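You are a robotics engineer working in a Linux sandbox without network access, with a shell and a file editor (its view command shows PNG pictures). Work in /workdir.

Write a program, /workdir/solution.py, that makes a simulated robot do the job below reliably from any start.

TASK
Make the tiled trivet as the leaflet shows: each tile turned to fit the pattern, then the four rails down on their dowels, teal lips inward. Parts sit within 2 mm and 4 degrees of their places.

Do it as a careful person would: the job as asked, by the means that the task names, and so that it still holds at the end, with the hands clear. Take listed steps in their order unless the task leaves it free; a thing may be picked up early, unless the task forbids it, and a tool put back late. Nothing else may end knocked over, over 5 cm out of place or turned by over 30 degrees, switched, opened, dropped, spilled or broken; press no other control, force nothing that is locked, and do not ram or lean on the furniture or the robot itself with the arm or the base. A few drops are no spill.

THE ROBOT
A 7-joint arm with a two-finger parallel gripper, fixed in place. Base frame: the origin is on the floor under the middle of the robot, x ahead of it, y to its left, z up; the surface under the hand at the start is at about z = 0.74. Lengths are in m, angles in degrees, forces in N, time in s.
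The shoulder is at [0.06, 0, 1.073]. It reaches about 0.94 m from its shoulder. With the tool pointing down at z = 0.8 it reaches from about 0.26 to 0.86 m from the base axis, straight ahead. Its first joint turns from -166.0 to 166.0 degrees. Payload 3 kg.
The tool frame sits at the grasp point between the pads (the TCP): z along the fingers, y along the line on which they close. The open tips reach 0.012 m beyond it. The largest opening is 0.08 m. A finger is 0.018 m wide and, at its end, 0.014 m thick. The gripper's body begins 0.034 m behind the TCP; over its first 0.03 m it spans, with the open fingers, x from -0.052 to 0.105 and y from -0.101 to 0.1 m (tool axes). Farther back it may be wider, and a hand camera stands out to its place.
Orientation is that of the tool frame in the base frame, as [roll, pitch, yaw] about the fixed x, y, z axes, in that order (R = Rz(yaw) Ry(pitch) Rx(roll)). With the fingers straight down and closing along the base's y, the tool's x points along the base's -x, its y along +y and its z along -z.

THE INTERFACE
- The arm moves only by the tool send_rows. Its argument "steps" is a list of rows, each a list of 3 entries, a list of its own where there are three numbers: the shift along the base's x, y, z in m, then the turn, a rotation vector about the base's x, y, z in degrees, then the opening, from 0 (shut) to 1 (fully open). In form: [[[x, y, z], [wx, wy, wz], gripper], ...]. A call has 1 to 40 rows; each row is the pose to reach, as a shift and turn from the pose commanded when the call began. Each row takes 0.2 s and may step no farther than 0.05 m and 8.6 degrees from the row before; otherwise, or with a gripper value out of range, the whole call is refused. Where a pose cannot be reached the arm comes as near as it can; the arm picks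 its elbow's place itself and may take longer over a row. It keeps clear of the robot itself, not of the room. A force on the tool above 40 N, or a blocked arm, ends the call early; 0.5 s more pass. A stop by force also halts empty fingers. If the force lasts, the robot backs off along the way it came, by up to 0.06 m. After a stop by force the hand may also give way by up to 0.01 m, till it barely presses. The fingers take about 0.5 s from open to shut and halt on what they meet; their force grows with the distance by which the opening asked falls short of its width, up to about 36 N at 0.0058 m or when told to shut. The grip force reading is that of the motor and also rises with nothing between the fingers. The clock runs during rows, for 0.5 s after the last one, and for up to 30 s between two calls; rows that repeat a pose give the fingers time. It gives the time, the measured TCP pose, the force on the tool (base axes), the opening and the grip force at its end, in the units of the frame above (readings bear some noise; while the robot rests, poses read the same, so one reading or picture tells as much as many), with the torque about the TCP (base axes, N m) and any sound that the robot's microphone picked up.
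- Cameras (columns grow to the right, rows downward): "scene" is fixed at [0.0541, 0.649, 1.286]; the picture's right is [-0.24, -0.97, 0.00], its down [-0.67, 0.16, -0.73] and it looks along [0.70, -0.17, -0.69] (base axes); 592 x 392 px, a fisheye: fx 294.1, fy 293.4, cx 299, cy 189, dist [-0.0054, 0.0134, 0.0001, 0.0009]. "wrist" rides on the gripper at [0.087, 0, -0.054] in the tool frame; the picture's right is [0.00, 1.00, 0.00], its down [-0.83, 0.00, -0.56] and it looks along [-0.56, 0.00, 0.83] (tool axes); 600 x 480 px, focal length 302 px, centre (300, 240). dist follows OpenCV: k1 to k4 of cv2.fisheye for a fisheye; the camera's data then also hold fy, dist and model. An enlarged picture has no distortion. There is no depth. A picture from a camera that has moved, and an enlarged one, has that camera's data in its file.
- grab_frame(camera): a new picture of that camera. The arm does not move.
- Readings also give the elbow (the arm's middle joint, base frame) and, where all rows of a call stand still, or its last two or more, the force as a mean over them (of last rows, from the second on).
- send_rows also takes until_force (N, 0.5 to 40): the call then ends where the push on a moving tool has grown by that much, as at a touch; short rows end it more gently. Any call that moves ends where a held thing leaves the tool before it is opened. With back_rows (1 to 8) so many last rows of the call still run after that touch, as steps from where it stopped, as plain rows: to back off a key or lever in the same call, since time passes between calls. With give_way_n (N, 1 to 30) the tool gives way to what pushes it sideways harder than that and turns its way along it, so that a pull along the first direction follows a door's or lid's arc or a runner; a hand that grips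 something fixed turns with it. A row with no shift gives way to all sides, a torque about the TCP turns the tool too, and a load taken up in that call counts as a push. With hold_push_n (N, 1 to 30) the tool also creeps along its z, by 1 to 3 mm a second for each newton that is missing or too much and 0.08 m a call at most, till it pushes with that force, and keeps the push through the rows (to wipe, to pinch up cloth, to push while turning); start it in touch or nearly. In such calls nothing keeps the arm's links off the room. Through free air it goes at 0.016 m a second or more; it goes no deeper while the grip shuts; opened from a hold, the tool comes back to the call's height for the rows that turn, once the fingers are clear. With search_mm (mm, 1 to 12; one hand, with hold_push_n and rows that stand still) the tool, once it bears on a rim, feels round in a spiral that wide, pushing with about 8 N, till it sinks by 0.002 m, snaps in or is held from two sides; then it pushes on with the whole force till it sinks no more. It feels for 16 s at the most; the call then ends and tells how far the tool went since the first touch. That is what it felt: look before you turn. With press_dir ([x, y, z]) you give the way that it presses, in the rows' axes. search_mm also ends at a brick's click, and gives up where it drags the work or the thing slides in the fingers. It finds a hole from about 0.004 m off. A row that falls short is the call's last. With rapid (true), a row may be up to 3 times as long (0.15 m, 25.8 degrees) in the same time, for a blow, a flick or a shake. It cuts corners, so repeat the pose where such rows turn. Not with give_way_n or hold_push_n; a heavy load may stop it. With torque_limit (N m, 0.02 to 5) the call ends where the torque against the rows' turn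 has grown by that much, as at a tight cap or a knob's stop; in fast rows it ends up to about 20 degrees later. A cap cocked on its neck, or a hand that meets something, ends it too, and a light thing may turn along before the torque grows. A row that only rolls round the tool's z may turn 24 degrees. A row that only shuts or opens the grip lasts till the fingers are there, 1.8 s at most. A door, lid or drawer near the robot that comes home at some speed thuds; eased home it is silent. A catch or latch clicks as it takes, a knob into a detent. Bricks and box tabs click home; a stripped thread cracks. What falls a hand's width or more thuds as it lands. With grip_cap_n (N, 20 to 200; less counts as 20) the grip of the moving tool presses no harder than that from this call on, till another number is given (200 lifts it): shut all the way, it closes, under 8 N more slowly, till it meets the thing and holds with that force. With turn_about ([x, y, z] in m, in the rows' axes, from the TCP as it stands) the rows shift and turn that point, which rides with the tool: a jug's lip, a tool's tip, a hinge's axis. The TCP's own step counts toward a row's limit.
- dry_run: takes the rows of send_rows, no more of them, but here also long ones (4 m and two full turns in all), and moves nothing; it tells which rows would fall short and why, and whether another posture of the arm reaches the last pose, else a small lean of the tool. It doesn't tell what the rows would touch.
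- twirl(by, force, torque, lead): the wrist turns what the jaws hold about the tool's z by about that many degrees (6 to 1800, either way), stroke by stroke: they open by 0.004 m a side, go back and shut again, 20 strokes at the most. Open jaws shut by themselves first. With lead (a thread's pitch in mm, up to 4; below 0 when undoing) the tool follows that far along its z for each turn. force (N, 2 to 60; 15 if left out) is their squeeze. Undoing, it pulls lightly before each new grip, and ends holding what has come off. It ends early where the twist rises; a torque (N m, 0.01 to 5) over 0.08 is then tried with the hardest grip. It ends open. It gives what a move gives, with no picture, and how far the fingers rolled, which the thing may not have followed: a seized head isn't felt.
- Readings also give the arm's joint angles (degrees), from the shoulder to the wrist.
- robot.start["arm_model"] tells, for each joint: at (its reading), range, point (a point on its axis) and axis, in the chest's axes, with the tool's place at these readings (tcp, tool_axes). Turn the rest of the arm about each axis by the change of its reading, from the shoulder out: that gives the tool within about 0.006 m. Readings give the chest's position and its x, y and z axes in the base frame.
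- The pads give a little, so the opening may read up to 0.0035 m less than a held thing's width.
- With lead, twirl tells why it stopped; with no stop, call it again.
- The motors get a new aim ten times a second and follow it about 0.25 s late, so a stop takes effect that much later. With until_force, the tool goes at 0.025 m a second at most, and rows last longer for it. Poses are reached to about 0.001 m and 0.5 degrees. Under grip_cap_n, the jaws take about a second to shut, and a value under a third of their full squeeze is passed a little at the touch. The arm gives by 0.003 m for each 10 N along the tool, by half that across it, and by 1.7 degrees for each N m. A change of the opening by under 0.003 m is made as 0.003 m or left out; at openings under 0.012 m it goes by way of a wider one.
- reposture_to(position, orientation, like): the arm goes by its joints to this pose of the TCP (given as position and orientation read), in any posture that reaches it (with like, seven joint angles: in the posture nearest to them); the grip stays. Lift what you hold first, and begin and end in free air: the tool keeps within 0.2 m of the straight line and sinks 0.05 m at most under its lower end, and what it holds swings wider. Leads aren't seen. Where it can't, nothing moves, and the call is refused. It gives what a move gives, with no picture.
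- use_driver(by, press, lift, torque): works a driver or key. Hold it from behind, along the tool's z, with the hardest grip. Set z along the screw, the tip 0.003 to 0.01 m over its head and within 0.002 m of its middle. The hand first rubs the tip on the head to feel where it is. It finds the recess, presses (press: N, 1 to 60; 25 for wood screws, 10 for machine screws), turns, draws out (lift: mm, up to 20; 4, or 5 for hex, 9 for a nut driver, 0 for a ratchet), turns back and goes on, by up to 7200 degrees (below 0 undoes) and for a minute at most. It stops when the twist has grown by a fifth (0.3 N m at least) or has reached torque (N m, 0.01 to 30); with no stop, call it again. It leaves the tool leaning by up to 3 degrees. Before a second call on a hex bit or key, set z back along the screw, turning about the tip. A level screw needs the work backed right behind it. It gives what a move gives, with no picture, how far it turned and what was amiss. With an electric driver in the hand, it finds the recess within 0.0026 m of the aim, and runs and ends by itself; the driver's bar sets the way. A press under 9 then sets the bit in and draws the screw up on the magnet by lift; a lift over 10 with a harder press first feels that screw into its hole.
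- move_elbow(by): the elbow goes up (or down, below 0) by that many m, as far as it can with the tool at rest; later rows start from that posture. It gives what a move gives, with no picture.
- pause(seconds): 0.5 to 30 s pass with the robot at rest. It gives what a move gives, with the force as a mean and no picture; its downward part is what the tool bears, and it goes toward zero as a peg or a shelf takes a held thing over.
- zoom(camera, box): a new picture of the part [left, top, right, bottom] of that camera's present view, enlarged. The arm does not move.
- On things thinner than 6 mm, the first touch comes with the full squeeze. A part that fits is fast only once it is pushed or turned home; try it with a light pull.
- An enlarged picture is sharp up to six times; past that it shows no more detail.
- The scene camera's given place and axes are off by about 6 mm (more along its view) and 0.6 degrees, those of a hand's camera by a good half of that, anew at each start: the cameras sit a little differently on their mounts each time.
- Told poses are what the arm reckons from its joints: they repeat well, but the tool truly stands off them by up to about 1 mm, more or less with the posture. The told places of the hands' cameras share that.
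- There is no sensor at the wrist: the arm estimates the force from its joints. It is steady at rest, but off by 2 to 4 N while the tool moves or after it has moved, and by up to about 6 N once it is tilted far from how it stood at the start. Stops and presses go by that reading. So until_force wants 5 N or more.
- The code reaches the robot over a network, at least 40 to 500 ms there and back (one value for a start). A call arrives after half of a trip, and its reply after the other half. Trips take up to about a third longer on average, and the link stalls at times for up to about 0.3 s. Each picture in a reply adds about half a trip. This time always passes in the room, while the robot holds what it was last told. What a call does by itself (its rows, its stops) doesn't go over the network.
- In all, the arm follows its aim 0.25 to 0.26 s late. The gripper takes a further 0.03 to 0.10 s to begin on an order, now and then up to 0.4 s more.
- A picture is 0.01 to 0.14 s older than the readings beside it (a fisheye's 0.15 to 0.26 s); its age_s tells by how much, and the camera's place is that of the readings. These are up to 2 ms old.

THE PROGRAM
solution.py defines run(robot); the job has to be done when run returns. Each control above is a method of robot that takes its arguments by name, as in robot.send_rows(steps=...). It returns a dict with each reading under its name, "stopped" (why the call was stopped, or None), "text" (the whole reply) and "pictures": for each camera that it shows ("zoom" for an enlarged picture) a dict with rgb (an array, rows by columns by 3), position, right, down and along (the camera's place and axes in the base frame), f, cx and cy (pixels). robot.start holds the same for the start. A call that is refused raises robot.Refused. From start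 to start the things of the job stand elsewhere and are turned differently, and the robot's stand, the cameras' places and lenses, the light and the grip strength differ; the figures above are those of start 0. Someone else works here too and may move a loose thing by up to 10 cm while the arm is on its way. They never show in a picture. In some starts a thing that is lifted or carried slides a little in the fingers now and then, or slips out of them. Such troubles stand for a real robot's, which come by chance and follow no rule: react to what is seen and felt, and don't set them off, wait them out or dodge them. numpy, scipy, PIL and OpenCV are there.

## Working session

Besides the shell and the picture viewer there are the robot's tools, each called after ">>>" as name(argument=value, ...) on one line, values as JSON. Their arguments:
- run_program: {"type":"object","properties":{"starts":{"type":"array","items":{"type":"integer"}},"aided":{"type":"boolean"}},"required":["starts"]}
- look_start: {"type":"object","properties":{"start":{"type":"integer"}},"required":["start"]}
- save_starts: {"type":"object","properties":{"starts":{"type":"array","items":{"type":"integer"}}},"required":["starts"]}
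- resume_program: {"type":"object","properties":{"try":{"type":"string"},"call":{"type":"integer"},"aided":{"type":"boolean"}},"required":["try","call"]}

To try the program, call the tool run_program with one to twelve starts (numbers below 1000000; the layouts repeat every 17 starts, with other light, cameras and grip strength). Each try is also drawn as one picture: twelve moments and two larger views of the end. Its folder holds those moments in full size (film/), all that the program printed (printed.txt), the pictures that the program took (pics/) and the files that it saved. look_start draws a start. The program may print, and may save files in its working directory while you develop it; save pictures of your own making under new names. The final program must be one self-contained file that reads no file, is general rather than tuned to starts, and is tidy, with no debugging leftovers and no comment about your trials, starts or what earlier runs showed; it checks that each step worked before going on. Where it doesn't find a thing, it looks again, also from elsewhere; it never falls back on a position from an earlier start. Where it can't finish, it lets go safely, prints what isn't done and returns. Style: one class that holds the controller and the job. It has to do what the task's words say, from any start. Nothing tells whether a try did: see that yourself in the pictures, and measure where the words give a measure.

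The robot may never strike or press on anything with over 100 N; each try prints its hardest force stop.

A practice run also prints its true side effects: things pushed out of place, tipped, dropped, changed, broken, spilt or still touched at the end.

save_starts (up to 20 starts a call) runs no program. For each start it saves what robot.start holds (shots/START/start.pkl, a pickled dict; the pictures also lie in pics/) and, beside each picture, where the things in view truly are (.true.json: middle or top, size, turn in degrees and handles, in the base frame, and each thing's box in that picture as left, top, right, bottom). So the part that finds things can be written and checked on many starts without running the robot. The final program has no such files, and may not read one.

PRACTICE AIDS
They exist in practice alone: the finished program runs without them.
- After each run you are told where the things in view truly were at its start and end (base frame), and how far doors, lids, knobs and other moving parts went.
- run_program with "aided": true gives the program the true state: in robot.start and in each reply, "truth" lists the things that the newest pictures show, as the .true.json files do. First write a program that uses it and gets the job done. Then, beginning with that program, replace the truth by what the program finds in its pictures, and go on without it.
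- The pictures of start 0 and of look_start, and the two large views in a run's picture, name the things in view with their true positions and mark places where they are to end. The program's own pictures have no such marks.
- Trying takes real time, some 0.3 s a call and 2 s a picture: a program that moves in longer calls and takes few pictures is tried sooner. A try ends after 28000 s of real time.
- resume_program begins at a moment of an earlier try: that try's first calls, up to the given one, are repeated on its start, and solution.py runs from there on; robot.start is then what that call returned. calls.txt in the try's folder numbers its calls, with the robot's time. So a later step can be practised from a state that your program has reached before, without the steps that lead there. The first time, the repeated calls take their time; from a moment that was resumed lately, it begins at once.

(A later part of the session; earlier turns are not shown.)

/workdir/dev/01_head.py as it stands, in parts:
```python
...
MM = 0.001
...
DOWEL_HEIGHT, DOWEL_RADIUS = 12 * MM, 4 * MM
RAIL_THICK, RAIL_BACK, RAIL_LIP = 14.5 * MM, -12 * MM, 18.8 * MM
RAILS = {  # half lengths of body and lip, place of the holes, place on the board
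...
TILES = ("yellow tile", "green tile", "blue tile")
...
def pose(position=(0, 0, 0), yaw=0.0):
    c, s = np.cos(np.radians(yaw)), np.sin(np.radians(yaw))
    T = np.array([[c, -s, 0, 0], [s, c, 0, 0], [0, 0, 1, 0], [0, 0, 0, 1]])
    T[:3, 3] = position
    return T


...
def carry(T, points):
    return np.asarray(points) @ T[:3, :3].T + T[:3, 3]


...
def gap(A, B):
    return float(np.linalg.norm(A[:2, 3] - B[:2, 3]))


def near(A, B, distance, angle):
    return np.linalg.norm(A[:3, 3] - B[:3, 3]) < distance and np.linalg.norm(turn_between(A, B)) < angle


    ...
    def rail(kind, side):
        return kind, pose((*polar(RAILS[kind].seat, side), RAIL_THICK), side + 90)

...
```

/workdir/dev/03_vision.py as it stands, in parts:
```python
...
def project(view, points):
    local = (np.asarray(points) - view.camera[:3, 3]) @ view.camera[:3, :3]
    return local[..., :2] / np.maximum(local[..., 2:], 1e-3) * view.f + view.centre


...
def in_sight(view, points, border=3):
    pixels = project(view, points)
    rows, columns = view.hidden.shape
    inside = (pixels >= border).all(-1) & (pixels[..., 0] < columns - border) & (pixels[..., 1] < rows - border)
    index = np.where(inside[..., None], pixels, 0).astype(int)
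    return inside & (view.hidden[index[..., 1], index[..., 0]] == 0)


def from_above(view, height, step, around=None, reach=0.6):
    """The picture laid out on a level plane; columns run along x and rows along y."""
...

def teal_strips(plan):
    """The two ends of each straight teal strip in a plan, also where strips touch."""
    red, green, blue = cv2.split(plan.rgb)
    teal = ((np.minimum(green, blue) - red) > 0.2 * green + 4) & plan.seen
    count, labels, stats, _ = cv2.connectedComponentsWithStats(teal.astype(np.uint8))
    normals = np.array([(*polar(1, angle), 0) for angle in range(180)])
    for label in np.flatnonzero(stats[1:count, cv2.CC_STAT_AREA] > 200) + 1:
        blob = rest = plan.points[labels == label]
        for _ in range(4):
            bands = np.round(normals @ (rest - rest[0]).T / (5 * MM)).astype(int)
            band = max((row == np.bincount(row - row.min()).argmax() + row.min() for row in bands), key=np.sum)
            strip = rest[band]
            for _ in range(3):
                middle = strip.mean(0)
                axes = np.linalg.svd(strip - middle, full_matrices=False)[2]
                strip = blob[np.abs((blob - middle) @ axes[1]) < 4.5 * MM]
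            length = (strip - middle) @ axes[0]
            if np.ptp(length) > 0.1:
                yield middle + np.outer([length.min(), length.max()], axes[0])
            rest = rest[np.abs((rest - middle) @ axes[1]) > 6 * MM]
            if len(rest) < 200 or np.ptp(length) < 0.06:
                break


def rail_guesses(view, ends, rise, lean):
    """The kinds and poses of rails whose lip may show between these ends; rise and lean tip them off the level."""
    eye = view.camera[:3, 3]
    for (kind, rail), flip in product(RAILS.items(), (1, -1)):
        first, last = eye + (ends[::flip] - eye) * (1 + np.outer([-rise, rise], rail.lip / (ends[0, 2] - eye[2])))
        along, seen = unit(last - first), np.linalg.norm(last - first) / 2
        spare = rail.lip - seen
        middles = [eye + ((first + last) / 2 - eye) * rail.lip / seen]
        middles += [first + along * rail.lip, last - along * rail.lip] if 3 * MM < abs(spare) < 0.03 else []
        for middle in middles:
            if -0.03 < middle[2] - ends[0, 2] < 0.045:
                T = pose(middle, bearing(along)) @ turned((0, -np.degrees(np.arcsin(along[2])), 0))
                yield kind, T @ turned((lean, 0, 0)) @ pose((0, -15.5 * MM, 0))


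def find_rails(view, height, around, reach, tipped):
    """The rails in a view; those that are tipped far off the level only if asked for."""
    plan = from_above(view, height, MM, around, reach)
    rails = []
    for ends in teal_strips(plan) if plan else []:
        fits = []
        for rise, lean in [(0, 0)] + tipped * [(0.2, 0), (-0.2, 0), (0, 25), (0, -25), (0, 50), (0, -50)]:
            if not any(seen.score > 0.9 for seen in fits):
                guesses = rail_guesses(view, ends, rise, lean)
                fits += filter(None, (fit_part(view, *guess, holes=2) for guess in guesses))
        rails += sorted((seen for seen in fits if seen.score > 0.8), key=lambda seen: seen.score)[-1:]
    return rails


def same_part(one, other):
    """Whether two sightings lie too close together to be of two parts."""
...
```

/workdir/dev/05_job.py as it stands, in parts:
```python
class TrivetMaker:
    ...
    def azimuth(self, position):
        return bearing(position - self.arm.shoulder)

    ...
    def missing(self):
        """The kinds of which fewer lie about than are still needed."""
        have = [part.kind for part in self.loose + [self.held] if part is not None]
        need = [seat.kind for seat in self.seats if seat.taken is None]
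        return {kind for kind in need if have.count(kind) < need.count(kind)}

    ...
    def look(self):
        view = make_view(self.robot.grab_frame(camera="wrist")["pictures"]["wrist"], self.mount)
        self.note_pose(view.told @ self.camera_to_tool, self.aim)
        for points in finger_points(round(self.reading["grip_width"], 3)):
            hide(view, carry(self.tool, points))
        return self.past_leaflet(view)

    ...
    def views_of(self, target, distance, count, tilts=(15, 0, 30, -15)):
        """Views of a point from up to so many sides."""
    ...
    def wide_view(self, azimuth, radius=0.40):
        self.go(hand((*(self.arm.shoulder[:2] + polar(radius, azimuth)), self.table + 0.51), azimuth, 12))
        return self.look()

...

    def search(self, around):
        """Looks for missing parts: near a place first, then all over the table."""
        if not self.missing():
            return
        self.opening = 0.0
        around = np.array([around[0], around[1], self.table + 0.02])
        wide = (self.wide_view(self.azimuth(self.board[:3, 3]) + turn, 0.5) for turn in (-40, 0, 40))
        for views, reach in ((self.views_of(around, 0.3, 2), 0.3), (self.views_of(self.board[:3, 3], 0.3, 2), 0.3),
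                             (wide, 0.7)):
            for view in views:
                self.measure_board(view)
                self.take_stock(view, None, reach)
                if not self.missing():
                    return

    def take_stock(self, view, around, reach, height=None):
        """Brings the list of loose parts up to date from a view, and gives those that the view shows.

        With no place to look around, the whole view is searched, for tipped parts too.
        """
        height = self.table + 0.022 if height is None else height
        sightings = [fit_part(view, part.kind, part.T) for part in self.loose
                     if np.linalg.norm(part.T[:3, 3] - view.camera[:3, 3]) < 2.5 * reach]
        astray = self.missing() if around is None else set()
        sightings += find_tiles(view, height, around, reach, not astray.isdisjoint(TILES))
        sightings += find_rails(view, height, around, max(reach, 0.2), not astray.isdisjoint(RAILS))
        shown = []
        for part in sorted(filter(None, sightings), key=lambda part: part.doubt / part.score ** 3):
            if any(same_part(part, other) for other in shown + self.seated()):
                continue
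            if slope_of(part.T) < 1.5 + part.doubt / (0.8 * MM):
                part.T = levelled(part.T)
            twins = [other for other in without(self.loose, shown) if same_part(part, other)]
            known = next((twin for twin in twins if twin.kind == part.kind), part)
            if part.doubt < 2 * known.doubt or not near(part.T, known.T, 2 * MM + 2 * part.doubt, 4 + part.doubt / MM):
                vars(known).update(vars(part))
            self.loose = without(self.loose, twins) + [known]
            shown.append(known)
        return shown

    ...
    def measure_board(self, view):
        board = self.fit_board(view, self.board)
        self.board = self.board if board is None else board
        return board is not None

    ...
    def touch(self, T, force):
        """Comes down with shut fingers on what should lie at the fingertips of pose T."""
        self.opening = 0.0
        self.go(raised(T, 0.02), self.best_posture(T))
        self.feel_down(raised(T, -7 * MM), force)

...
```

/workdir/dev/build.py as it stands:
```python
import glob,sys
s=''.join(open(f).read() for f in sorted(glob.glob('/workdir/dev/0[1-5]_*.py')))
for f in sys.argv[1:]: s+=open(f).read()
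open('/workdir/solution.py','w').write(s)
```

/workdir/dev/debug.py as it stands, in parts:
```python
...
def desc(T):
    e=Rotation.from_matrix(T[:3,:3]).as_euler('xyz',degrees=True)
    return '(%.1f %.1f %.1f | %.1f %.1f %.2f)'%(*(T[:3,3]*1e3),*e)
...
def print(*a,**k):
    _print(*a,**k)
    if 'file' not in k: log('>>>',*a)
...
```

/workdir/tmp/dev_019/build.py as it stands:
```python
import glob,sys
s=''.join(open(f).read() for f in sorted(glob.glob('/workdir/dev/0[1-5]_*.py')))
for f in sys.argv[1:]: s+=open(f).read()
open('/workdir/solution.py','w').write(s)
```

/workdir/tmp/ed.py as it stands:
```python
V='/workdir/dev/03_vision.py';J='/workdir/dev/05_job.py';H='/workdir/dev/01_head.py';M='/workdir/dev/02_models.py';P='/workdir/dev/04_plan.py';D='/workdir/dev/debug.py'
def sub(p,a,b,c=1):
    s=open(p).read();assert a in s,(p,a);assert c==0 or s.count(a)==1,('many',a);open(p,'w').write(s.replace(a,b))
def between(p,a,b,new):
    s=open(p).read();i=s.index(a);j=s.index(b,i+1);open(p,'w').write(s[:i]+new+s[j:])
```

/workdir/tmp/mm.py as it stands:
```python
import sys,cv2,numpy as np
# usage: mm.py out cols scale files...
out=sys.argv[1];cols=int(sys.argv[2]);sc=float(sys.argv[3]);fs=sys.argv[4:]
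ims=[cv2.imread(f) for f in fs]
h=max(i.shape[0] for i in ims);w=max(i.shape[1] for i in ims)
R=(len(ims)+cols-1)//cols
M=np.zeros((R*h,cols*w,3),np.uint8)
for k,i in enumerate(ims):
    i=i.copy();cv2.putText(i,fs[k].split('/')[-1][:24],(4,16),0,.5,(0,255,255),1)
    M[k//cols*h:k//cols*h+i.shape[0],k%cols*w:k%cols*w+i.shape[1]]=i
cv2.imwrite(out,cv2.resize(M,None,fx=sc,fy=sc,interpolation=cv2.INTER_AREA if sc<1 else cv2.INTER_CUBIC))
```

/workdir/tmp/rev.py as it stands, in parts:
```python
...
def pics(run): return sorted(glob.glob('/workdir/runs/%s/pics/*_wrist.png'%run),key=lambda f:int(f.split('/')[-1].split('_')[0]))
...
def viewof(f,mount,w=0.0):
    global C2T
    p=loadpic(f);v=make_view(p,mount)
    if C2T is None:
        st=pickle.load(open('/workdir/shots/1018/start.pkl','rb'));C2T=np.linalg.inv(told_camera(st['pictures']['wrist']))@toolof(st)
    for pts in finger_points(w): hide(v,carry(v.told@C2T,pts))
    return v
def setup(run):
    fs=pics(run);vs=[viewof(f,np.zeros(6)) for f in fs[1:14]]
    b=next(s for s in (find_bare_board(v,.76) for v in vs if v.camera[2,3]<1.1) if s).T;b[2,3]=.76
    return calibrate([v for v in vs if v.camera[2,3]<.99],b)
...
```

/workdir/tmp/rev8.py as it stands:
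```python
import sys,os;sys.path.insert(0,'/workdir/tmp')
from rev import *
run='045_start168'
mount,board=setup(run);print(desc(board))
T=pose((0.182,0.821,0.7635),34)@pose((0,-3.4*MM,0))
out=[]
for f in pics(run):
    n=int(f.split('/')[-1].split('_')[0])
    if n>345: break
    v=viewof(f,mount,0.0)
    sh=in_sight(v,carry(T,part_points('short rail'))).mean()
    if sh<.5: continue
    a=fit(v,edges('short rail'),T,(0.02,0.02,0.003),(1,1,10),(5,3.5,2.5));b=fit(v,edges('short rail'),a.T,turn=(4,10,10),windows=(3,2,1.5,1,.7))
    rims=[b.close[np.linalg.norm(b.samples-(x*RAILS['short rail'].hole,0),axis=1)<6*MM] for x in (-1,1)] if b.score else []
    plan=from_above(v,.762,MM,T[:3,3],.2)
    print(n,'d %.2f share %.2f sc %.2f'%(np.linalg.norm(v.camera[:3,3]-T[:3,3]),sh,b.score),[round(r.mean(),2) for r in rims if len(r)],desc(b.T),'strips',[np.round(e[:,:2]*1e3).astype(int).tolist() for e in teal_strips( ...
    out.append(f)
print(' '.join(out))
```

```bash
cd /workdir && P=runs/045_start168/pics; python tmp/mm.py tmp/o.png 3 1 $P/003_wrist.png $P/006_wrist.png $P/009_wrist.png $P/024_wrist.png $P/070_wrist.png $P/122_wrist.png; ls $P | grep wrist.png | head -40 | tr '\n' ' '; python tmp/rev8.py | head -40
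```

```text
000_wrist.png 003_wrist.png 006_wrist.png 009_wrist.png 012_wrist.png 017_wrist.png 020_wrist.png 024_wrist.png 028_wrist.png 031_wrist.png 033_wrist.png 037_wrist.png 039_wrist.png 042_wrist.png 049_wrist.png 052_wrist.png 054_wrist.png 057_wrist.png 059_wrist.png 062_wrist.png 065_wrist.png 068_wrist.png 070_wrist.png 080_wrist.png 082_wrist.png 088_wrist.png 090_wrist.png 097_wrist.png 099_wrist.png 107_wrist.png 110_wrist.png 112_wrist.png 114_wrist.png 117_wrist.png 119_wrist.png 122_wrist.png 124_wrist.png 130_wrist.png 132_wrist.png 137_wrist.png (545.0 586.4 760.0) rp 0.0 0.0 yaw 134.86
3 d 0.82 share 1.00 sc 1.00 [np.float64(1.0), np.float64(1.0)] (183.1 818.7 762.0) rp 2.0 -0.2 yaw 33.77 strips [[[241, 661], [340, 759]], [[174, 680], [312, 816]]] [('short rail', 0.87), ('long rail', 0.93)]
24 d 0.69 share 1.00 sc 1.00 [np.float64(1.0), np.float64(1.0)] (184.8 813.1 765.3) rp 1.5 1.0 yaw 34.41 strips [] []
28 d 0.55 share 0.69 sc 0.00 [] (183.9 818.2 763.5) rp 0.0 0.0 yaw 34.00 strips [] []
31 d 0.56 share 0.75 sc 0.73 [np.float64(0.94)] (187.2 816.2 763.7) rp 2.2 -0.3 yaw 33.92 strips [[[241, 663], [343, 764]], [[207, 714], [324, 829]]] [('short rail', 0.99)]
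37 d 0.57 share 1.00 sc 0.76 [np.float64(0.97), np.float64(1.0)] (189.3 816.1 765.1) rp 1.5 -0.1 yaw 34.04 strips [[[212, 719], [322, 830]]] []
39 d 0.52 share 0.55 sc 0.79 [np.float64(0.97)] (187.2 817.3 764.2) rp 0.9 0.4 yaw 34.66 strips [[[269, 692], [341, 764]]] []
49 d 0.42 share 0.92 sc 0.80 [np.float64(1.0), np.float64(0.91)] (186.4 817.6 763.4) rp 2.1 0.1 yaw 34.05 strips [[[241, 661], [344, 764]], [[175, 680], [326, 829]]] [('short rail', 0.98), ('long rail', 0.98)]
59 d 0.58 share 0.64 sc 1.00 [np.float64(1.0)] (181.2 820.9 760.5) rp 0.4 0.0 yaw 34.47 strips [[[226, 733], [325, 830]]] []
62 d 0.57 share 0.74 sc 1.00 [np.float64(1.0)] (183.5 820.1 760.8) rp 0.2 -0.4 yaw 33.64 strips [[[240, 660], [344, 763]], [[194, 698], [326, 829]], [[146, 811], [233, 870]]] [('short rail', 0.98)]
68 d 0.75 share 1.00 sc 1.00 [np.float64(1.0), np.float64(1.0)] (185.2 815.4 765.4) rp 1.0 0.3 yaw 34.23 strips [[[242, 660], [341, 759]], [[175, 679], [324, 827]]] [('short rail', 1.0), ('long rail', 0.99)]
70 d 0.69 share 1.00 sc 1.00 [np.float64(1.0), np.float64(1.0)] (184.7 814.5 765.5) rp 1.8 0.8 yaw 34.49 strips [] []
80 d 0.55 share 0.71 sc 0.87 [np.float64(1.0)] (183.5 819.1 761.5) rp 0.5 0.0 yaw 34.29 strips [[[240, 660], [334, 754]], [[202, 707], [286, 791]]] [('short rail', 0.81)]
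107 d 0.58 share 0.92 sc 0.99 [np.float64(0.97), np.float64(1.0)] (185.8 818.1 762.5) rp -0.1 0.3 yaw 34.67 strips [[[241, 660], [344, 763]], [[175, 680], [317, 820]], [[119, 793], [225, 865]]] [('short rail', 0.96), ('long rail', 0.99), ('short rail', 0.99)]
110 d 0.58 share 0.79 sc 0.97 [np.float64(0.91)] (182.7 820.8 761.2) rp 0.7 -0.3 yaw 33.87 strips [[[251, 672], [344, 764]], [[192, 698], [325, 831]], [[146, 813], [233, 873]]] [('short rail', 0.92), ('long rail', 1.0)]
112 d 0.58 share 0.80 sc 1.00 [np.float64(1.0)] (181.9 822.0 760.5) rp 0.3 -0.5 yaw 33.59 strips [[[254, 675], [344, 764]], [[195, 701], [325, 831]], [[146, 813], [233, 873]]] [('short rail', 0.92), ('long rail', 1.0)]
114 d 0.58 share 0.94 sc 0.98 [np.float64(1.0), np.float64(0.94)] (185.7 817.5 762.8) rp -0.0 -0.1 yaw 34.06 strips [[[240, 660], [344, 763]], [[175, 679], [317, 821]], [[119, 793], [231, 869]]] [('short rail', 0.98), ('long rail', 0.99), ('short rail', 0.98)]
119 d 0.76 share 1.00 sc 1.00 [np.float64(1.0), np.float64(1.0)] (185.1 814.7 765.6) rp 1.3 0.6 yaw 34.51 strips [[[241, 660], [340, 758]], [[175, 678], [323, 826]]] [('short rail', 0.99), ('long rail', 1.0)]
122 d 0.69 share 1.00 sc 1.00 [np.float64(1.0), np.float64(1.0)] (184.3 813.5 766.7) rp 1.3 1.0 yaw 34.65 strips [] []
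244 d 0.76 share 1.00 sc 0.99 [np.float64(1.0), np.float64(1.0)] (184.1 816.6 763.5) rp 1.3 -0.2 yaw 33.57 strips [[[241, 660], [340, 759]], [[175, 679], [323, 827]]] [('short rail', 1.0), ('long rail', 0.99)]
246 d 0.69 share 1.00 sc 1.00 [np.float64(1.0), np.float64(1.0)] (185.0 815.7 764.1) rp 1.7 0.4 yaw 34.10 strips [] []
/workdir/runs/045_start168/pics/003_wrist.png /workdir/runs/045_start168/pics/024_wrist.png /workdir/runs/045_start168/pics/028_wrist.png /workdir/runs/045_start168/pics/031_wrist.png /workdir/runs/045_start168/pics/037_wrist.png /workdir/runs/045_start168/pics/039_wrist.png /workdir/runs/045_start168/pics/049_wrist.png /workdir/runs/045_start168/pics/059_wrist.png /workdir/runs/045_start168/pics/062_wrist.png /workdir/runs/045_start168/pics/068_wrist.png /workdir/runs/045_start168/pics/070_wrist.png /workdir/runs/045_start168/pics/080_wrist.png /workdir/runs/045_start168/pics/107_wrist.png /workdir/runs/045_start168/pics/110_wrist.png /workdir/runs/045_start168/pics/112_wrist.png /workdir/runs/045_start168/pics/114_wrist.png /workdir/runs/045_start168/pics/119_wrist.png /workdir/runs/045_start168/pics/122_wrist.png /workdir/runs/045_start168/pics/244_wrist.png /workdir/runs/045_start168/pics/246_wrist.png
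```

View /workdir/tmp/o.png

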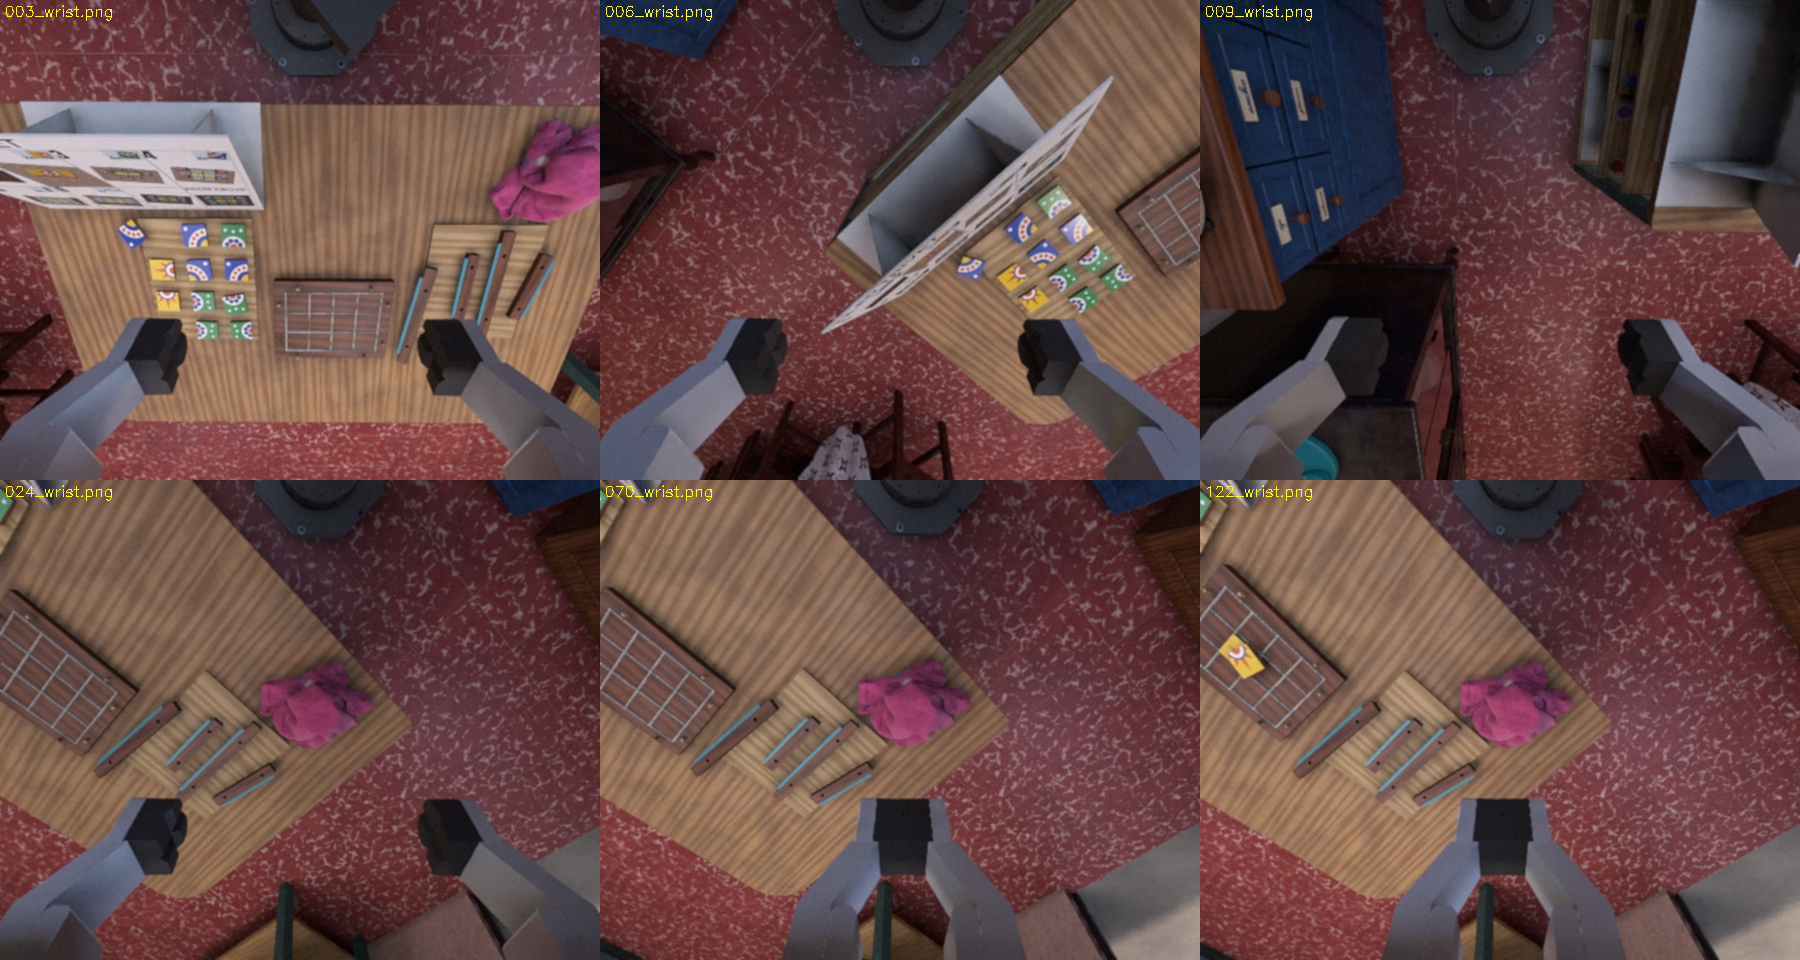

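```bash
cd /workdir && cat > tmp/rev9.py <<'E'
import sys,os;sys.path.insert(0,'/workdir/tmp')
from rev import *
run='045_start168'
mount,board=setup(run);print(desc(board))
T=pose((0.182,0.821,0.7635),34)@pose((0,-3.4*MM,0))
rows=[]
for n in (3,24,68,70,49,52,54):
    v=viewof('runs/%s/pics/%03d_wrist.png'%(run,n),mount,0.0)
    plan=from_above(v,.762,MM,np.array([.26,.74]),.2)
    if plan is None: continue
    r,g,b=cv2.split(plan.rgb)
    m=(np.minimum(g,b)-r)
    lip=carry(T,[(x,15.5*MM,0) for x in np.linspace(-.06,.06,13)])
    px=project(v,lip)
    if in_sight(v,lip).all():
        best=[max((v.rgb[int(y)+dy,int(x)+dx] for dx in range(-3,4) for dy in range(-3,4)),key=lambda c:min(c[1],c[2])-c[0]) for x,y in px]
        print(n,np.round(v.camera[:3,3],2),np.round(np.mean(best,0)),'wood',np.round(np.median(plan.rgb[plan.seen],axis=0)))
    im=np.zeros((400,1200,3),np.uint8);h,w=m.shape;h=min(h,400);w=min(w,400)
    im[:h,:w]=plan.rgb[:h,:w,::-1].clip(0,255)
    im[:h,400:400+w]=(255*(m>0.2*g+4))[:h,:w,None]
    im[:h,800:800+w]=(255*(m>0))[:h,:w,None]
    rows.append(im)
cv2.imwrite('tmp/o.png',cv2.resize(np.hstack([np.vstack(rows[:3]),np.vstack(rows[3:6])]),None,fx=.7,fy=.7,interpolation=cv2.INTER_AREA))
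E
python tmp/rev9.py; sed -n 40,75p runs/045_start168/calls.txt | cut -c1-150
```

```text
(545.0 586.4 760.0) rp 0.0 0.0 yaw 134.86
3 [0.29 0.23 1.32] [102. 135. 149.] wood [128.  97.  86.]
24 [0.06 0.43 1.32] [ 94. 119. 130.] wood [116.  92.  78.]
68 [0.33 0.33 1.32] [ 97. 129. 143.] wood [137. 105.  85.]
70 [0.06 0.43 1.32] [104. 131. 143.] wood [135. 106.  88.]
40 144.4 s send_rows
41 144.7 s grab_frame
42 150.8 s send_rows
43 151.1 s grab_frame
44 156.8 s send_rows
45 157.1 s grab_frame
46 166.6 s send_rows
47 166.9 s grab_frame
48 175.5 s send_rows
49 175.8 s grab_frame
50 184.8 s send_rows
51 185.1 s grab_frame
52 194.4 s send_rows
53 194.7 s grab_frame
54 210.0 s send_rows
55 213.6 s send_rows
56 220.2 s send_rows
57 221.5 s send_rows
58 222.7 s send_rows
59 225.0 s send_rows
60 225.3 s grab_frame
61 230.2 s send_rows
62 230.4 s grab_frame
63 233.4 s send_rows
64 235.6 s send_rows
65 237.2 s send_rows
66 241.3 s send_rows
67 241.6 s grab_frame
68 243.7 s send_rows
69 244.0 s grab_frame
70 245.4 s send_rows
71 246.6 s send_rows
72 248.0 s send_rows
73 249.5 s send_rows
74 250.9 s send_rows
75 251.2 s grab_frameTraceback (most recent call last):
  File "/workdir/tmp/rev9.py", line 23, in <module>
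    cv2.imwrite('tmp/o.png',cv2.resize(np.hstack([np.vstack(rows[:3]),np.vstack(rows[3:6])]),None,fx=.7,fy=.7,interpolation=cv2.INTER_AREA))
                                       ~~~~~~~~~^^^^^^^^^^^^^^^^^^^^^^^^^^^^^^^^^^^^^^^^^^^^
    return _nx.concatenate(arrs, 1, dtype=dtype, casting=casting)
           ~~~~~~~~~~~~~~~^^^^^^^^^^^^^^^^^^^^^^^^^^^^^^^^^^^^^^^
ValueError: all the input array dimensions except for the concatenation axis must match exactly, but along dimension 0, the array at index 0 has size 1200 and the array at index 1 has size 800
```

View /workdir/tmp/o.png

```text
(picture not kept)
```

```bash
cd /workdir && cat > tmp/e60.py <<'E'
import sys;sys.path.insert(0,'/workdir/tmp')
from ed import *
sub(V,'''def teal_strips(plan):
    """The two ends of each straight teal strip in a plan, also where strips touch."""
    red, green, blue = cv2.split(plan.rgb)
    teal = ((np.minimum(green, blue) - red) > 0.2 * green + 4) & plan.seen
''','''def teal_strips(plan, purity):
    """The two ends of each straight strip in a plan that is so purely teal, also where strips touch."""
    red, green, blue = cv2.split(plan.rgb)
    teal = ((np.minimum(green, blue) - red) > purity * green + 4) & plan.seen
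''')
sub(V,'''    """The rails in a view; those that are tipped far off the level only if asked for."""
    plan = from_above(view, height, MM, around, reach)
    rails = []
    for ends in teal_strips(plan) if plan else []:
        fits = []
''','''    """The rails in a view; those that are tipped far off the level only if asked for. A far lip shows pale."""
    plan = from_above(view, height, MM, around, reach)
    rails = []
    for ends in (*teal_strips(plan, 0.2), *teal_strips(plan, 0.04)) if plan else ():
        if any(np.linalg.norm((carry(rail.T, (0, LIP_MIDDLE, 0)) - ends.mean(0))[:2]) < 5 * MM for rail in rails):
            continue
        fits = []
''')
sub(V,"pose((0, -15.5 * MM, 0))","pose((0, -LIP_MIDDLE, 0))")
sub(H,"RAIL_THICK, RAIL_BACK, RAIL_LIP = 14.5 * MM, -12 * MM, 18.8 * MM","RAIL_THICK, RAIL_BACK, RAIL_LIP, LIP_MIDDLE = 14.5 * MM, -12 * MM, 18.8 * MM, 15.5 * MM")
between(J,'''    def search(self, around):''','''    def take_stock(''','''    def search(self, around):
        """Looks for missing parts until all are found or there is nowhere left to look."""
        if not self.missing():
            return
        self.opening = 0.0
        for view, reach in self.search_views(around):
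            self.measure_board(view)
            self.take_stock(view, None, reach)
            if not self.missing():
                return

    def search_views(self, around):
        """Views and their reach: of a place, the board, the whole table, then wherever like parts have lain."""
        def close_views(place):
            return ((view, 0.3) for view in self.views_of(np.append(place[:2], self.table + 0.02), 0.3, 2))

        yield from close_views(around)
        yield from close_views(self.board[:3, 3])
        for turn in (-40, 0, 40):
            yield self.wide_view(self.azimuth(self.board[:3, 3]) + turn, 0.5), 0.7
        places = [part.T for part in self.loose + self.vacated
                  if any((kind in TILES) == (part.kind in TILES) for kind in self.missing())]
        while places:
            farthest = max(places, key=lambda T: gap(T, self.board))
            yield from close_views(farthest[:3, 3])
            places = [T for T in places if gap(T, farthest) > 0.12]

''')
E
python tmp/e60.py && grep -n "15.5" dev/0*.py; grep -n "def missing" -A8 dev/05_job.py
cat > tmp/rev10.py <<'E'
# rails found by the strict pass alone and by both passes, on the first pictures of earlier runs
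import sys,os;sys.path.insert(0,'/workdir/tmp')
import rev
from rev import *
import lib
from multiprocessing import Pool
orig=lib.teal_strips
def job(run):
    try: mount,board=setup(run)
    except Exception as e: mount=np.zeros(6)
    res=[];t=[0,0]
    for f in pics(run)[1:20]:
        v=viewof(f,mount,0.0);o=[]
        for i in (0,1):
            lib.teal_strips=(lambda p,u:orig(p,u) if u>.1 else []) if i==0 else orig
            t0=time.process_time();o.append(lib.find_rails(v,.762,None,.7,False));t[i]+=time.process_time()-t0
        res.append((f,*o))
    allstrict=[r for _,a,_ in res for r in a]
    extra=[(f[-13:-10],r) for f,a,b in res for r in b if not any(same_part(r,q) for q in a)]
    odd=[(f,r.kind,desc(r.T),round(r.score,2)) for f,r in extra if not any(q.kind==r.kind and near(q.T,r.T,.02,8) for q in allstrict)]
    lost=[r for f,a,b in res for r in a if not any(q.kind==r.kind and near(q.T,r.T,.004,2) for q in b)]
    return run,len(allstrict),len(extra),len(lost),np.round(t,1),odd
if __name__=='__main__':
    runs=sorted(os.path.basename(d) for d in glob.glob('/workdir/runs/04[0-5]_*'))
    cv2.setNumThreads(1)
    with Pool(os.cpu_count()) as p:
        for r in p.imap(job,runs): print(*r,flush=True)
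E
nproc; OMP_NUM_THREADS=1 OPENBLAS_NUM_THREADS=1 timeout 550 python tmp/rev10.py
```

```text
dev/01_head.py:25:RAIL_THICK, RAIL_BACK, RAIL_LIP, LIP_MIDDLE = 14.5 * MM, -12 * MM, 18.8 * MM, 15.5 * MM
314:    def missing(self):
315-        """The kinds of which fewer lie about than are still needed."""
316-        have = [part.kind for part in self.loose + [self.held] if part is not None]
317-        need = [seat.kind for seat in self.seats if seat.taken is None]
318-        return {kind for kind in need if have.count(kind) < need.count(kind)}
319-
320-    # ------------------------------------------------------------ looking
321-
322-    def look(self):
2
040_start1019 8 0 0 [ 9.5 19.9] []
040_start1020 10 0 0 [10.  25.8] []
040_start1021 13 5 0 [13.5 25.4] []
040_start1022 14 1 0 [11.6 27.4] []
041_start1023 20 2 0 [16.3 31.7] []
041_start1028 18 0 0 [17.1 29.8] []
041_start1033 18 3 0 [10.8 17.8] []
041_start1052 7 0 0 [11.5 17.5] []
042_start1018 3 1 0 [ 7.7 13.7] [('003', 'long rail', '(235.5 765.8 760.4) rp 0.5 0.1 yaw -134.97', 0.95)]
042_start1052 4 0 0 [ 7.6 14.1] []
042_start32 4 0 0 [ 7.6 16.1] []
042_start49 4 0 0 [ 8.1 14.3] []
043_start1052 5 0 0 [ 7.3 12.3] []
043_start32 4 0 0 [ 7.2 16.2] []
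043_start49 4 0 0 [ 7.9 12.9] []
044_start100 4 0 0 [ 7.1 14.6] []
044_start117 4 0 0 [ 7.2 13.1] []
044_start134 7 0 0 [ 8.8 16.3] []
044_start66 3 0 0 [ 7.8 14.2] []
044_start83 4 0 0 [ 7.5 14.4] []
045_start1024 22 0 0 [24.2 43.9] []
045_start1025 18 5 0 [15.1 28.5] []
045_start151 8 0 0 [12.3 23. ] []
045_start168 7 5 0 [20.8 41. ] [('003', 'short rail', '(181.2 827.8 753.1) rp -0.3 -2.4 yaw 31.55', 0.88), ('024', 'long rail', '(399.8 705.2 771.2) rp -14.4 -3.3 yaw -141.04', 0.99), ('024', 'short rail', '(187.9 823.4 750.1) rp 0.6 -1.7 yaw 33.26', 0.95)]
```

```bash
cd /workdir && python dev/build.py && awk 'length>120' solution.py; python -m pyflakes solution.py 2>&1 | head; grep -c "^class " solution.py; cp solution.py tmp/final_v6.py
```

```text
python3.13: No module named pyflakes
1
```

>>> run_program(starts=[168])

```text
start 168: the program ran to its end; ended at 775 s after 347 calls; force stops 0; side effects: none; picture: runs/046_start168/film.png
truly, at the start (base frame, m): blue tile middle [0.689, 0.149, 0.752], turned -12.0 degrees; green tile middle [0.71, 0.349, 0.754], turned 45.0 degrees; green tile middle [0.667, 0.404, 0.754], turned -36.0 degrees; blue tile middle [0.6, 0.349, 0.754], turned -136.0 degrees; green tile middle [0.871, 0.332, 0.752], turned -29.0 degrees; yellow tile middle [0.71, 0.239, 0.754], turned 43.0 degrees; yellow tile middle [0.765, 0.294, 0.754], turned 133.0 degrees; green tile middle [0.765, 0.405, 0.754], turned 43.0 degrees; blue tile middle [0.655, 0.294, 0.754], turned 138.0 degrees; green tile middle [0.544, 0.294, 0.754], turned 133.0 degrees; green tile middle [0.71, 0.46, 0.754], turned -132.0 degrees; blue tile middle [0.6, 0.239, 0.754], turned -133.0 degrees; long rail middle [0.407, 0.712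, 0.754], turned -141.0 degrees; long rail middle [0.241, 0.763, 0.756], turned -135.0 degrees; short rail middle [0.284, 0.72, 0.756], turned -135.0 degrees; short rail middle [0.182, 0.821, 0.756], turned 34.0 degrees
truly, at the end (base frame, m): blue tile middle [0.528, 0.637, 0.765], turned -146.0 degrees; green tile middle [0.485, 0.609, 0.765], turned -146.0 degrees; green tile middle [0.571, 0.479, 0.765], turned 34.0 degrees; blue tile middle [0.528, 0.45, 0.765], turned 34.0 degrees; green tile middle [0.557, 0.594, 0.765], turned 124.0 degrees; yellow tile middle [0.514, 0.566, 0.765], turned -147.0 degrees; yellow tile middle [0.542, 0.523, 0.765], turned 33.0 degrees; green tile middle [0.586, 0.551, 0.765], turned 124.0 degrees; blue tile middle [0.442, 0.58, 0.765], turned -56.0 degrees; green tile middle [0.499, 0.494, 0.765], turned -56.0 degrees; green tile middle [0.47, 0.537, 0.765], turned -57.0 degrees; blue tile middle [0.615, 0.508, 0.765], turned 124.0 degrees; long rail middle [0.602, 0.593, 0.767], turned 124.0 degrees; long rail middle [0.455, 0.495, 0.767], turned -56.0 degrees; short rail middle [0.465, 0.639, 0.767], turned -146.0 degrees; short rail middle [0.592, 0.449, 0.767], turned 34.0 degrees
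yellow tile: in place
yellow tile: in place
green tile: in place
green tile: in place
green tile: in place
green tile: in place
green tile: in place
green tile: in place
blue tile: in place
blue tile: in place
blue tile: in place
blue tile: in place
short rail: in place
short rail: in place
long rail: in place
long rail: in place
The trivet is made.
```

```bash
cd /workdir && python tmp/judge.py <<'E'
168: blue tile middle [0.528, 0.637, 0.765], turned -146.0 degrees; green tile middle [0.485, 0.609, 0.765], turned -146.0 degrees; green tile middle [0.571, 0.479, 0.765], turned 34.0 degrees; blue tile middle [0.528, 0.45, 0.765], turned 34.0 degrees; green tile middle [0.557, 0.594, 0.765], turned 124.0 degrees; yellow tile middle [0.514, 0.566, 0.765], turned -147.0 degrees; yellow tile middle [0.542, 0.523, 0.765], turned 33.0 degrees; green tile middle [0.586, 0.551, 0.765], turned 124.0 degrees; blue tile middle [0.442, 0.58, 0.765], turned -56.0 degrees; green tile middle [0.499, 0.494, 0.765], turned -56.0 degrees; green tile middle [0.47, 0.537, 0.765], turned -57.0 degrees; blue tile middle [0.615, 0.508, 0.765], turned 124.0 degrees; long rail middle [0.602, 0.593, 0.767], turned 124.0 degrees; long rail middle [0.455, 0.495, 0.767], turned -56.0 degrees; short rail middle [0.465, 0.639, 0.767], turned -146.0 degrees; short rail middle [0.592, 0.449, 0.767], turned 34.0 degrees
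E
```

```text
168 16 parts; worst xy 1.1 mm, z 0.0 mm; turn offsets {'yellow tile': [-91], 'green tile': [89, 90], 'blue tile': [-180], 'short rail': [0], 'long rail': [0]}
```

>>> run_program(starts=[185,1026,1034,1036])

```text
start 185: the program ran to its end; ended at 669 s after 347 calls; force stops 0; side effects: none; picture: runs/047_start185/film.png
truly, at the start (base frame, m): blue tile middle [0.689, 0.149, 0.752], turned -12.0 degrees; green tile middle [0.71, 0.349, 0.754], turned 45.0 degrees; green tile middle [0.667, 0.404, 0.754], turned -36.0 degrees; blue tile middle [0.6, 0.349, 0.754], turned -136.0 degrees; green tile middle [0.871, 0.332, 0.752], turned -29.0 degrees; yellow tile middle [0.71, 0.239, 0.754], turned 43.0 degrees; yellow tile middle [0.765, 0.294, 0.754], turned 133.0 degrees; green tile middle [0.765, 0.404, 0.754], turned 43.0 degrees; blue tile middle [0.655, 0.294, 0.754], turned 138.0 degrees; green tile middle [0.544, 0.294, 0.754], turned 133.0 degrees; green tile middle [0.71, 0.46, 0.754], turned -132.0 degrees; blue tile middle [0.6, 0.239, 0.754], turned -133.0 degrees; long rail middle [0.407, 0.712, 0.754], turned -141.0 degrees; long rail middle [0.241, 0.763, 0.756], turned -135.0 degrees; short rail middle [0.284, 0.72, 0.756], turned -135.0 degrees; short rail middle [0.183, 0.821, 0.756], turned 34.0 degrees
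truly, at the end (base frame, m): blue tile middle [0.612, 0.526, 0.765], turned 131.0 degrees; green tile middle [0.469, 0.609, 0.765], turned -139.0 degrees; green tile middle [0.572, 0.492, 0.765], turned 41.0 degrees; blue tile middle [0.534, 0.458, 0.765], turned 41.0 degrees; green tile middle [0.543, 0.604, 0.765], turned 131.0 degrees; yellow tile middle [0.504, 0.57, 0.765], turned -138.0 degrees; yellow tile middle [0.538, 0.531, 0.765], turned 41.0 degrees; green tile middle [0.577, 0.566, 0.765], turned 131.0 degrees; blue tile middle [0.431, 0.575, 0.765], turned -49.0 degrees; green tile middle [0.499, 0.497, 0.765], turned -49.0 degrees; green tile middle [0.465, 0.535, 0.765], turned -49.0 degrees; blue tile middle [0.508, 0.644, 0.765], turned -139.0 degrees; long rail middle [0.587, 0.609, 0.767], turned 131.0 degrees; long rail middle [0.455, 0.492, 0.767], turned -49.0 degrees; short rail middle [0.445, 0.636, 0.767], turned -139.0 degrees; short rail middle [0.597, 0.464, 0.767], turned 41.0 degrees
yellow tile: in place
yellow tile: in place
green tile: in place
green tile: in place
green tile: in place
green tile: in place
green tile: in place
green tile: in place
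blue tile: in place
blue tile: in place
blue tile: in place
blue tile: in place
short rail: in place
short rail: in place
long rail: in place
long rail: the part met something on the way down
long rail: in place
The trivet is made.

start 1026: the program ran to its end; ended at 540 s after 302 calls; force stops 0; side effects: none; picture: runs/047_start1026/film.png
truly, at the start (base frame, m): blue tile middle [0.493, -0.383, 0.754], turned 2.0 degrees; green tile middle [0.649, -0.305, 0.754], turned 0.0 degrees; green tile middle [0.649, -0.227, 0.754], turned 177.0 degrees; blue tile middle [0.576, -0.201, 0.754], turned -20.0 degrees; green tile middle [0.742, -0.405, 0.754], turned -117.0 degrees; yellow tile middle [0.571, -0.383, 0.754], turned -2.0 degrees; yellow tile middle [0.649, -0.383, 0.754], turned 88.0 degrees; green tile middle [0.727, -0.305, 0.754], turned -2.0 degrees; blue tile middle [0.571, -0.305, 0.754], turned 93.0 degrees; green tile middle [0.497, -0.24, 0.754], turned 80.0 degrees; green tile middle [0.759, -0.238, 0.754], turned -79.0 degrees; blue tile middle [0.493, -0.305, 0.754], turned -178.0 degrees; long rail middle [0.659, 0.197, 0.756], turned -166.0 degrees; long rail middle [0.63, 0.314, 0.756], turned -166.0 degrees; short rail middle [0.645, 0.255, 0.756], turned -166.0 degrees; short rail middle [0.616, 0.372, 0.756], turned -166.0 degrees
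truly, at the end (base frame, m): blue tile middle [0.752, 0.058, 0.765], turned 180.0 degrees; green tile middle [0.7, 0.058, 0.765], turned 180.0 degrees; green tile middle [0.648, -0.046, 0.765], turned -90.0 degrees; blue tile middle [0.648, -0.098, 0.765], turned 0.0 degrees; green tile middle [0.752, -0.047, 0.765], turned 90.0 degrees; yellow tile middle [0.7, -0.046, 0.765], turned 1.0 degrees; yellow tile middle [0.7, 0.006, 0.765], turned 180.0 degrees; green tile middle [0.7, -0.098, 0.765], turned 0.0 degrees; blue tile middle [0.752, -0.098, 0.765], turned 90.0 degrees; green tile middle [0.752, 0.006, 0.765], turned 90.0 degrees; green tile middle [0.648, 0.006, 0.765], turned -90.0 degrees; blue tile middle [0.648, 0.057, 0.765], turned -90.0 degrees; long rail middle [0.788, -0.02, 0.767], turned 90.0 degrees; long rail middle [0.611, -0.02, 0.767], turned -90.0 degrees; short rail middle [0.7, -0.135, 0.767], turned 0.0 degrees; short rail middle [0.7, 0.094, 0.767], turned -180.0 degrees
yellow tile: in place
yellow tile: in place
green tile: in place
green tile: in place
green tile: in place
green tile: in place
green tile: in place
green tile: in place
blue tile: in place
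blue tile: in place
blue tile: in place
blue tile: in place
short rail: in place
short rail: in place
long rail: the part met something on the way down
long rail: in place
long rail: in place
The trivet is made.

start 1034: the program ran to its end; ended at 697 s after 328 calls; force stops 0; side effects: none; picture: runs/047_start1034/film.png
truly, at the start (base frame, m): blue tile middle [0.725, 0.045, 0.752], turned -114.0 degrees; green tile middle [0.745, 0.243, 0.754], turned 45.0 degrees; green tile middle [0.672, 0.312, 0.754], turned -62.0 degrees; blue tile middle [0.635, 0.243, 0.754], turned -136.0 degrees; green tile middle [0.894, 0.244, 0.754], turned -139.0 degrees; yellow tile middle [0.745, 0.133, 0.754], turned 43.0 degrees; yellow tile middle [0.808, 0.175, 0.754], turned -125.0 degrees; green tile middle [0.8, 0.299, 0.754], turned 43.0 degrees; blue tile middle [0.69, 0.188, 0.754], turned 138.0 degrees; green tile middle [0.58, 0.188, 0.754], turned 133.0 degrees; green tile middle [0.745, 0.354, 0.754], turned -132.0 degrees; blue tile middle [0.635, 0.133, 0.754], turned -133.0 degrees; long rail middle [0.369, 0.577, 0.756], turned -141.0 degrees; long rail middle [0.293, 0.67, 0.756], turned -141.0 degrees; short rail middle [0.331, 0.623, 0.756], turned -141.0 degrees; short rail middle [0.255, 0.716, 0.756], turned -141.0 degrees
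truly, at the end (base frame, m): blue tile middle [0.561, 0.573, 0.765], turned -135.0 degrees; green tile middle [0.525, 0.536, 0.765], turned -135.0 degrees; green tile middle [0.561, 0.426, 0.765], turned -45.0 degrees; blue tile middle [0.598, 0.389, 0.765], turned 45.0 degrees; green tile middle [0.598, 0.536, 0.765], turned 135.0 degrees; yellow tile middle [0.598, 0.462, 0.765], turned 45.0 degrees; yellow tile middle [0.562, 0.5, 0.765], turned -135.0 degrees; green tile middle [0.635, 0.499, 0.765], turned 135.0 degrees; blue tile middle [0.488, 0.499, 0.765], turned -45.0 degrees; green tile middle [0.525, 0.463, 0.765], turned -45.0 degrees; green tile middle [0.635, 0.426, 0.765], turned 46.0 degrees; blue tile middle [0.672, 0.463, 0.765], turned 136.0 degrees; long rail middle [0.642, 0.543, 0.767], turned 135.0 degrees; long rail middle [0.517, 0.418, 0.767], turned -45.0 degrees; short rail middle [0.499, 0.562, 0.767], turned -135.0 degrees; short rail middle [0.661, 0.4, 0.767], turned 45.0 degrees
yellow tile: in place
yellow tile: in place
green tile: in place
green tile: in place
green tile: in place
green tile: in place
green tile: the green tile slipped out of the fingers
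green tile: in place
green tile: in place
blue tile: in place
blue tile: in place
blue tile: in place
blue tile: in place
short rail: in place
short rail: in place
long rail: in place
long rail: in place
The trivet is made.

start 1036: the program ran to its end; ended at 891 s after 387 calls; force stops 0; side effects: none; picture: runs/047_start1036/film.png
truly, at the start (base frame, m): blue tile middle [0.619, 0.149, 0.754], turned 47.0 degrees; green tile middle [0.675, 0.314, 0.754], turned 45.0 degrees; green tile middle [0.619, 0.369, 0.754], turned -138.0 degrees; blue tile middle [0.564, 0.314, 0.754], turned -136.0 degrees; green tile middle [0.81, 0.342, 0.753], turned 5.0 degrees; yellow tile middle [0.675, 0.204, 0.754], turned 43.0 degrees; yellow tile middle [0.73, 0.259, 0.754], turned 133.0 degrees; green tile middle [0.736, 0.4, 0.754], turned 135.0 degrees; blue tile middle [0.619, 0.259, 0.754], turned 138.0 degrees; green tile middle [0.509, 0.259, 0.754], turned 133.0 degrees; green tile middle [0.675, 0.451, 0.754], turned -100.0 degrees; blue tile middle [0.564, 0.204, 0.754], turned -133.0 degrees; long rail middle [0.311, 0.642, 0.756], turned -130.0 degrees; long rail middle [0.22, 0.72, 0.756], turned -130.0 degrees; short rail middle [0.266, 0.681, 0.756], turned -130.0 degrees; short rail middle [0.19, 0.797, 0.756], turned -110.0 degrees
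truly, at the end (base frame, m): blue tile middle [0.491, 0.644, 0.765], turned -135.0 degrees; green tile middle [0.564, 0.496, 0.765], turned 45.0 degrees; green tile middle [0.454, 0.607, 0.765], turned -135.0 degrees; blue tile middle [0.528, 0.46, 0.765], turned 45.0 degrees; green tile middle [0.527, 0.607, 0.765], turned 135.0 degrees; yellow tile middle [0.527, 0.533, 0.765], turned 45.0 degrees; yellow tile middle [0.49, 0.57, 0.765], turned -135.0 degrees; green tile middle [0.454, 0.534, 0.765], turned -45.0 degrees; blue tile middle [0.418, 0.57, 0.765], turned -45.0 degrees; green tile middle [0.564, 0.57, 0.765], turned 135.0 degrees; green tile middle [0.491, 0.496, 0.765], turned -45.0 degrees; blue tile middle [0.602, 0.533, 0.765], turned 135.0 degrees; long rail middle [0.447, 0.489, 0.767], turned -45.0 degrees; long rail middle [0.572, 0.614, 0.775], turned 135.0 degrees; short rail middle [0.428, 0.633, 0.767], turned -135.0 degrees; short rail middle [0.59, 0.471, 0.767], turned 45.0 degrees
yellow tile: in place
yellow tile: in place
green tile: in place
green tile: in place
green tile: in place
green tile: in place
green tile: in place
green tile: in place
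blue tile: in place
blue tile: in place
blue tile: in place
blue tile: in place
short rail: in place
short rail: in place
long rail: in place
long rail: it is not to be seen in its place
long rail: it didn't settle into its place
long rail: a long rail lies too awkwardly to be gripped
long rail: it is not to be seen in its place
long rail: it didn't settle into its place
long rail: a long rail lies too awkwardly to be gripped
long rail: it didn't settle into its place
long rail: it is not to be seen in its place
long rail: a long rail lies too awkwardly to be gripped
long rail: it didn't settle into its place
long rail: it didn't settle into its place
long rail: it is not to be seen in its place
long rail: it didn't settle into its place
long rail: a long rail lies too awkwardly to be gripped
long rail: it didn't settle into its place
Stopped: a long rail could not be put in its place. Not in place: long rail
```

```bash
cd /workdir && R=runs/047_start1036; grep -n "" $R/calls.txt | sed -n 295,390p | cut -d: -f2- | cut -c1-60 | paste - - - | column -t -s$'\t'; ls $R/pics | grep wrist.png | sort -n | tail -45 | tr '\n' ' '
```

```text
336_wrist.png 338_wrist.png 341_wrist.png 343_wrist.png 345_wrist.png 347_wrist.png 350_wrist.png 352_wrist.png 355_wrist.png 357_wrist.png 359_wrist.png 361_wrist.png 363_wrist.png 365_wrist.png 367_wrist.png 370_wrist.png 372_wrist.png 374_wrist.png 376_wrist.png 378_wrist.png 380_wrist.png 382_wrist.png 385_wrist.png 387_wrist.png 389_wrist.png 391_wrist.png 393_wrist.png 396_wrist.png 398_wrist.png 401_wrist.png 403_wrist.png 405_wrist.png 407_wrist.png 410_wrist.png 412_wrist.png 414_wrist.png 416_wrist.png 418_wrist.png 420_wrist.png 422_wrist.png 424_wrist.png 427_wrist.png 429_wrist.png 431_wrist.png 433_wrist.png bash: column: command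 not found
```

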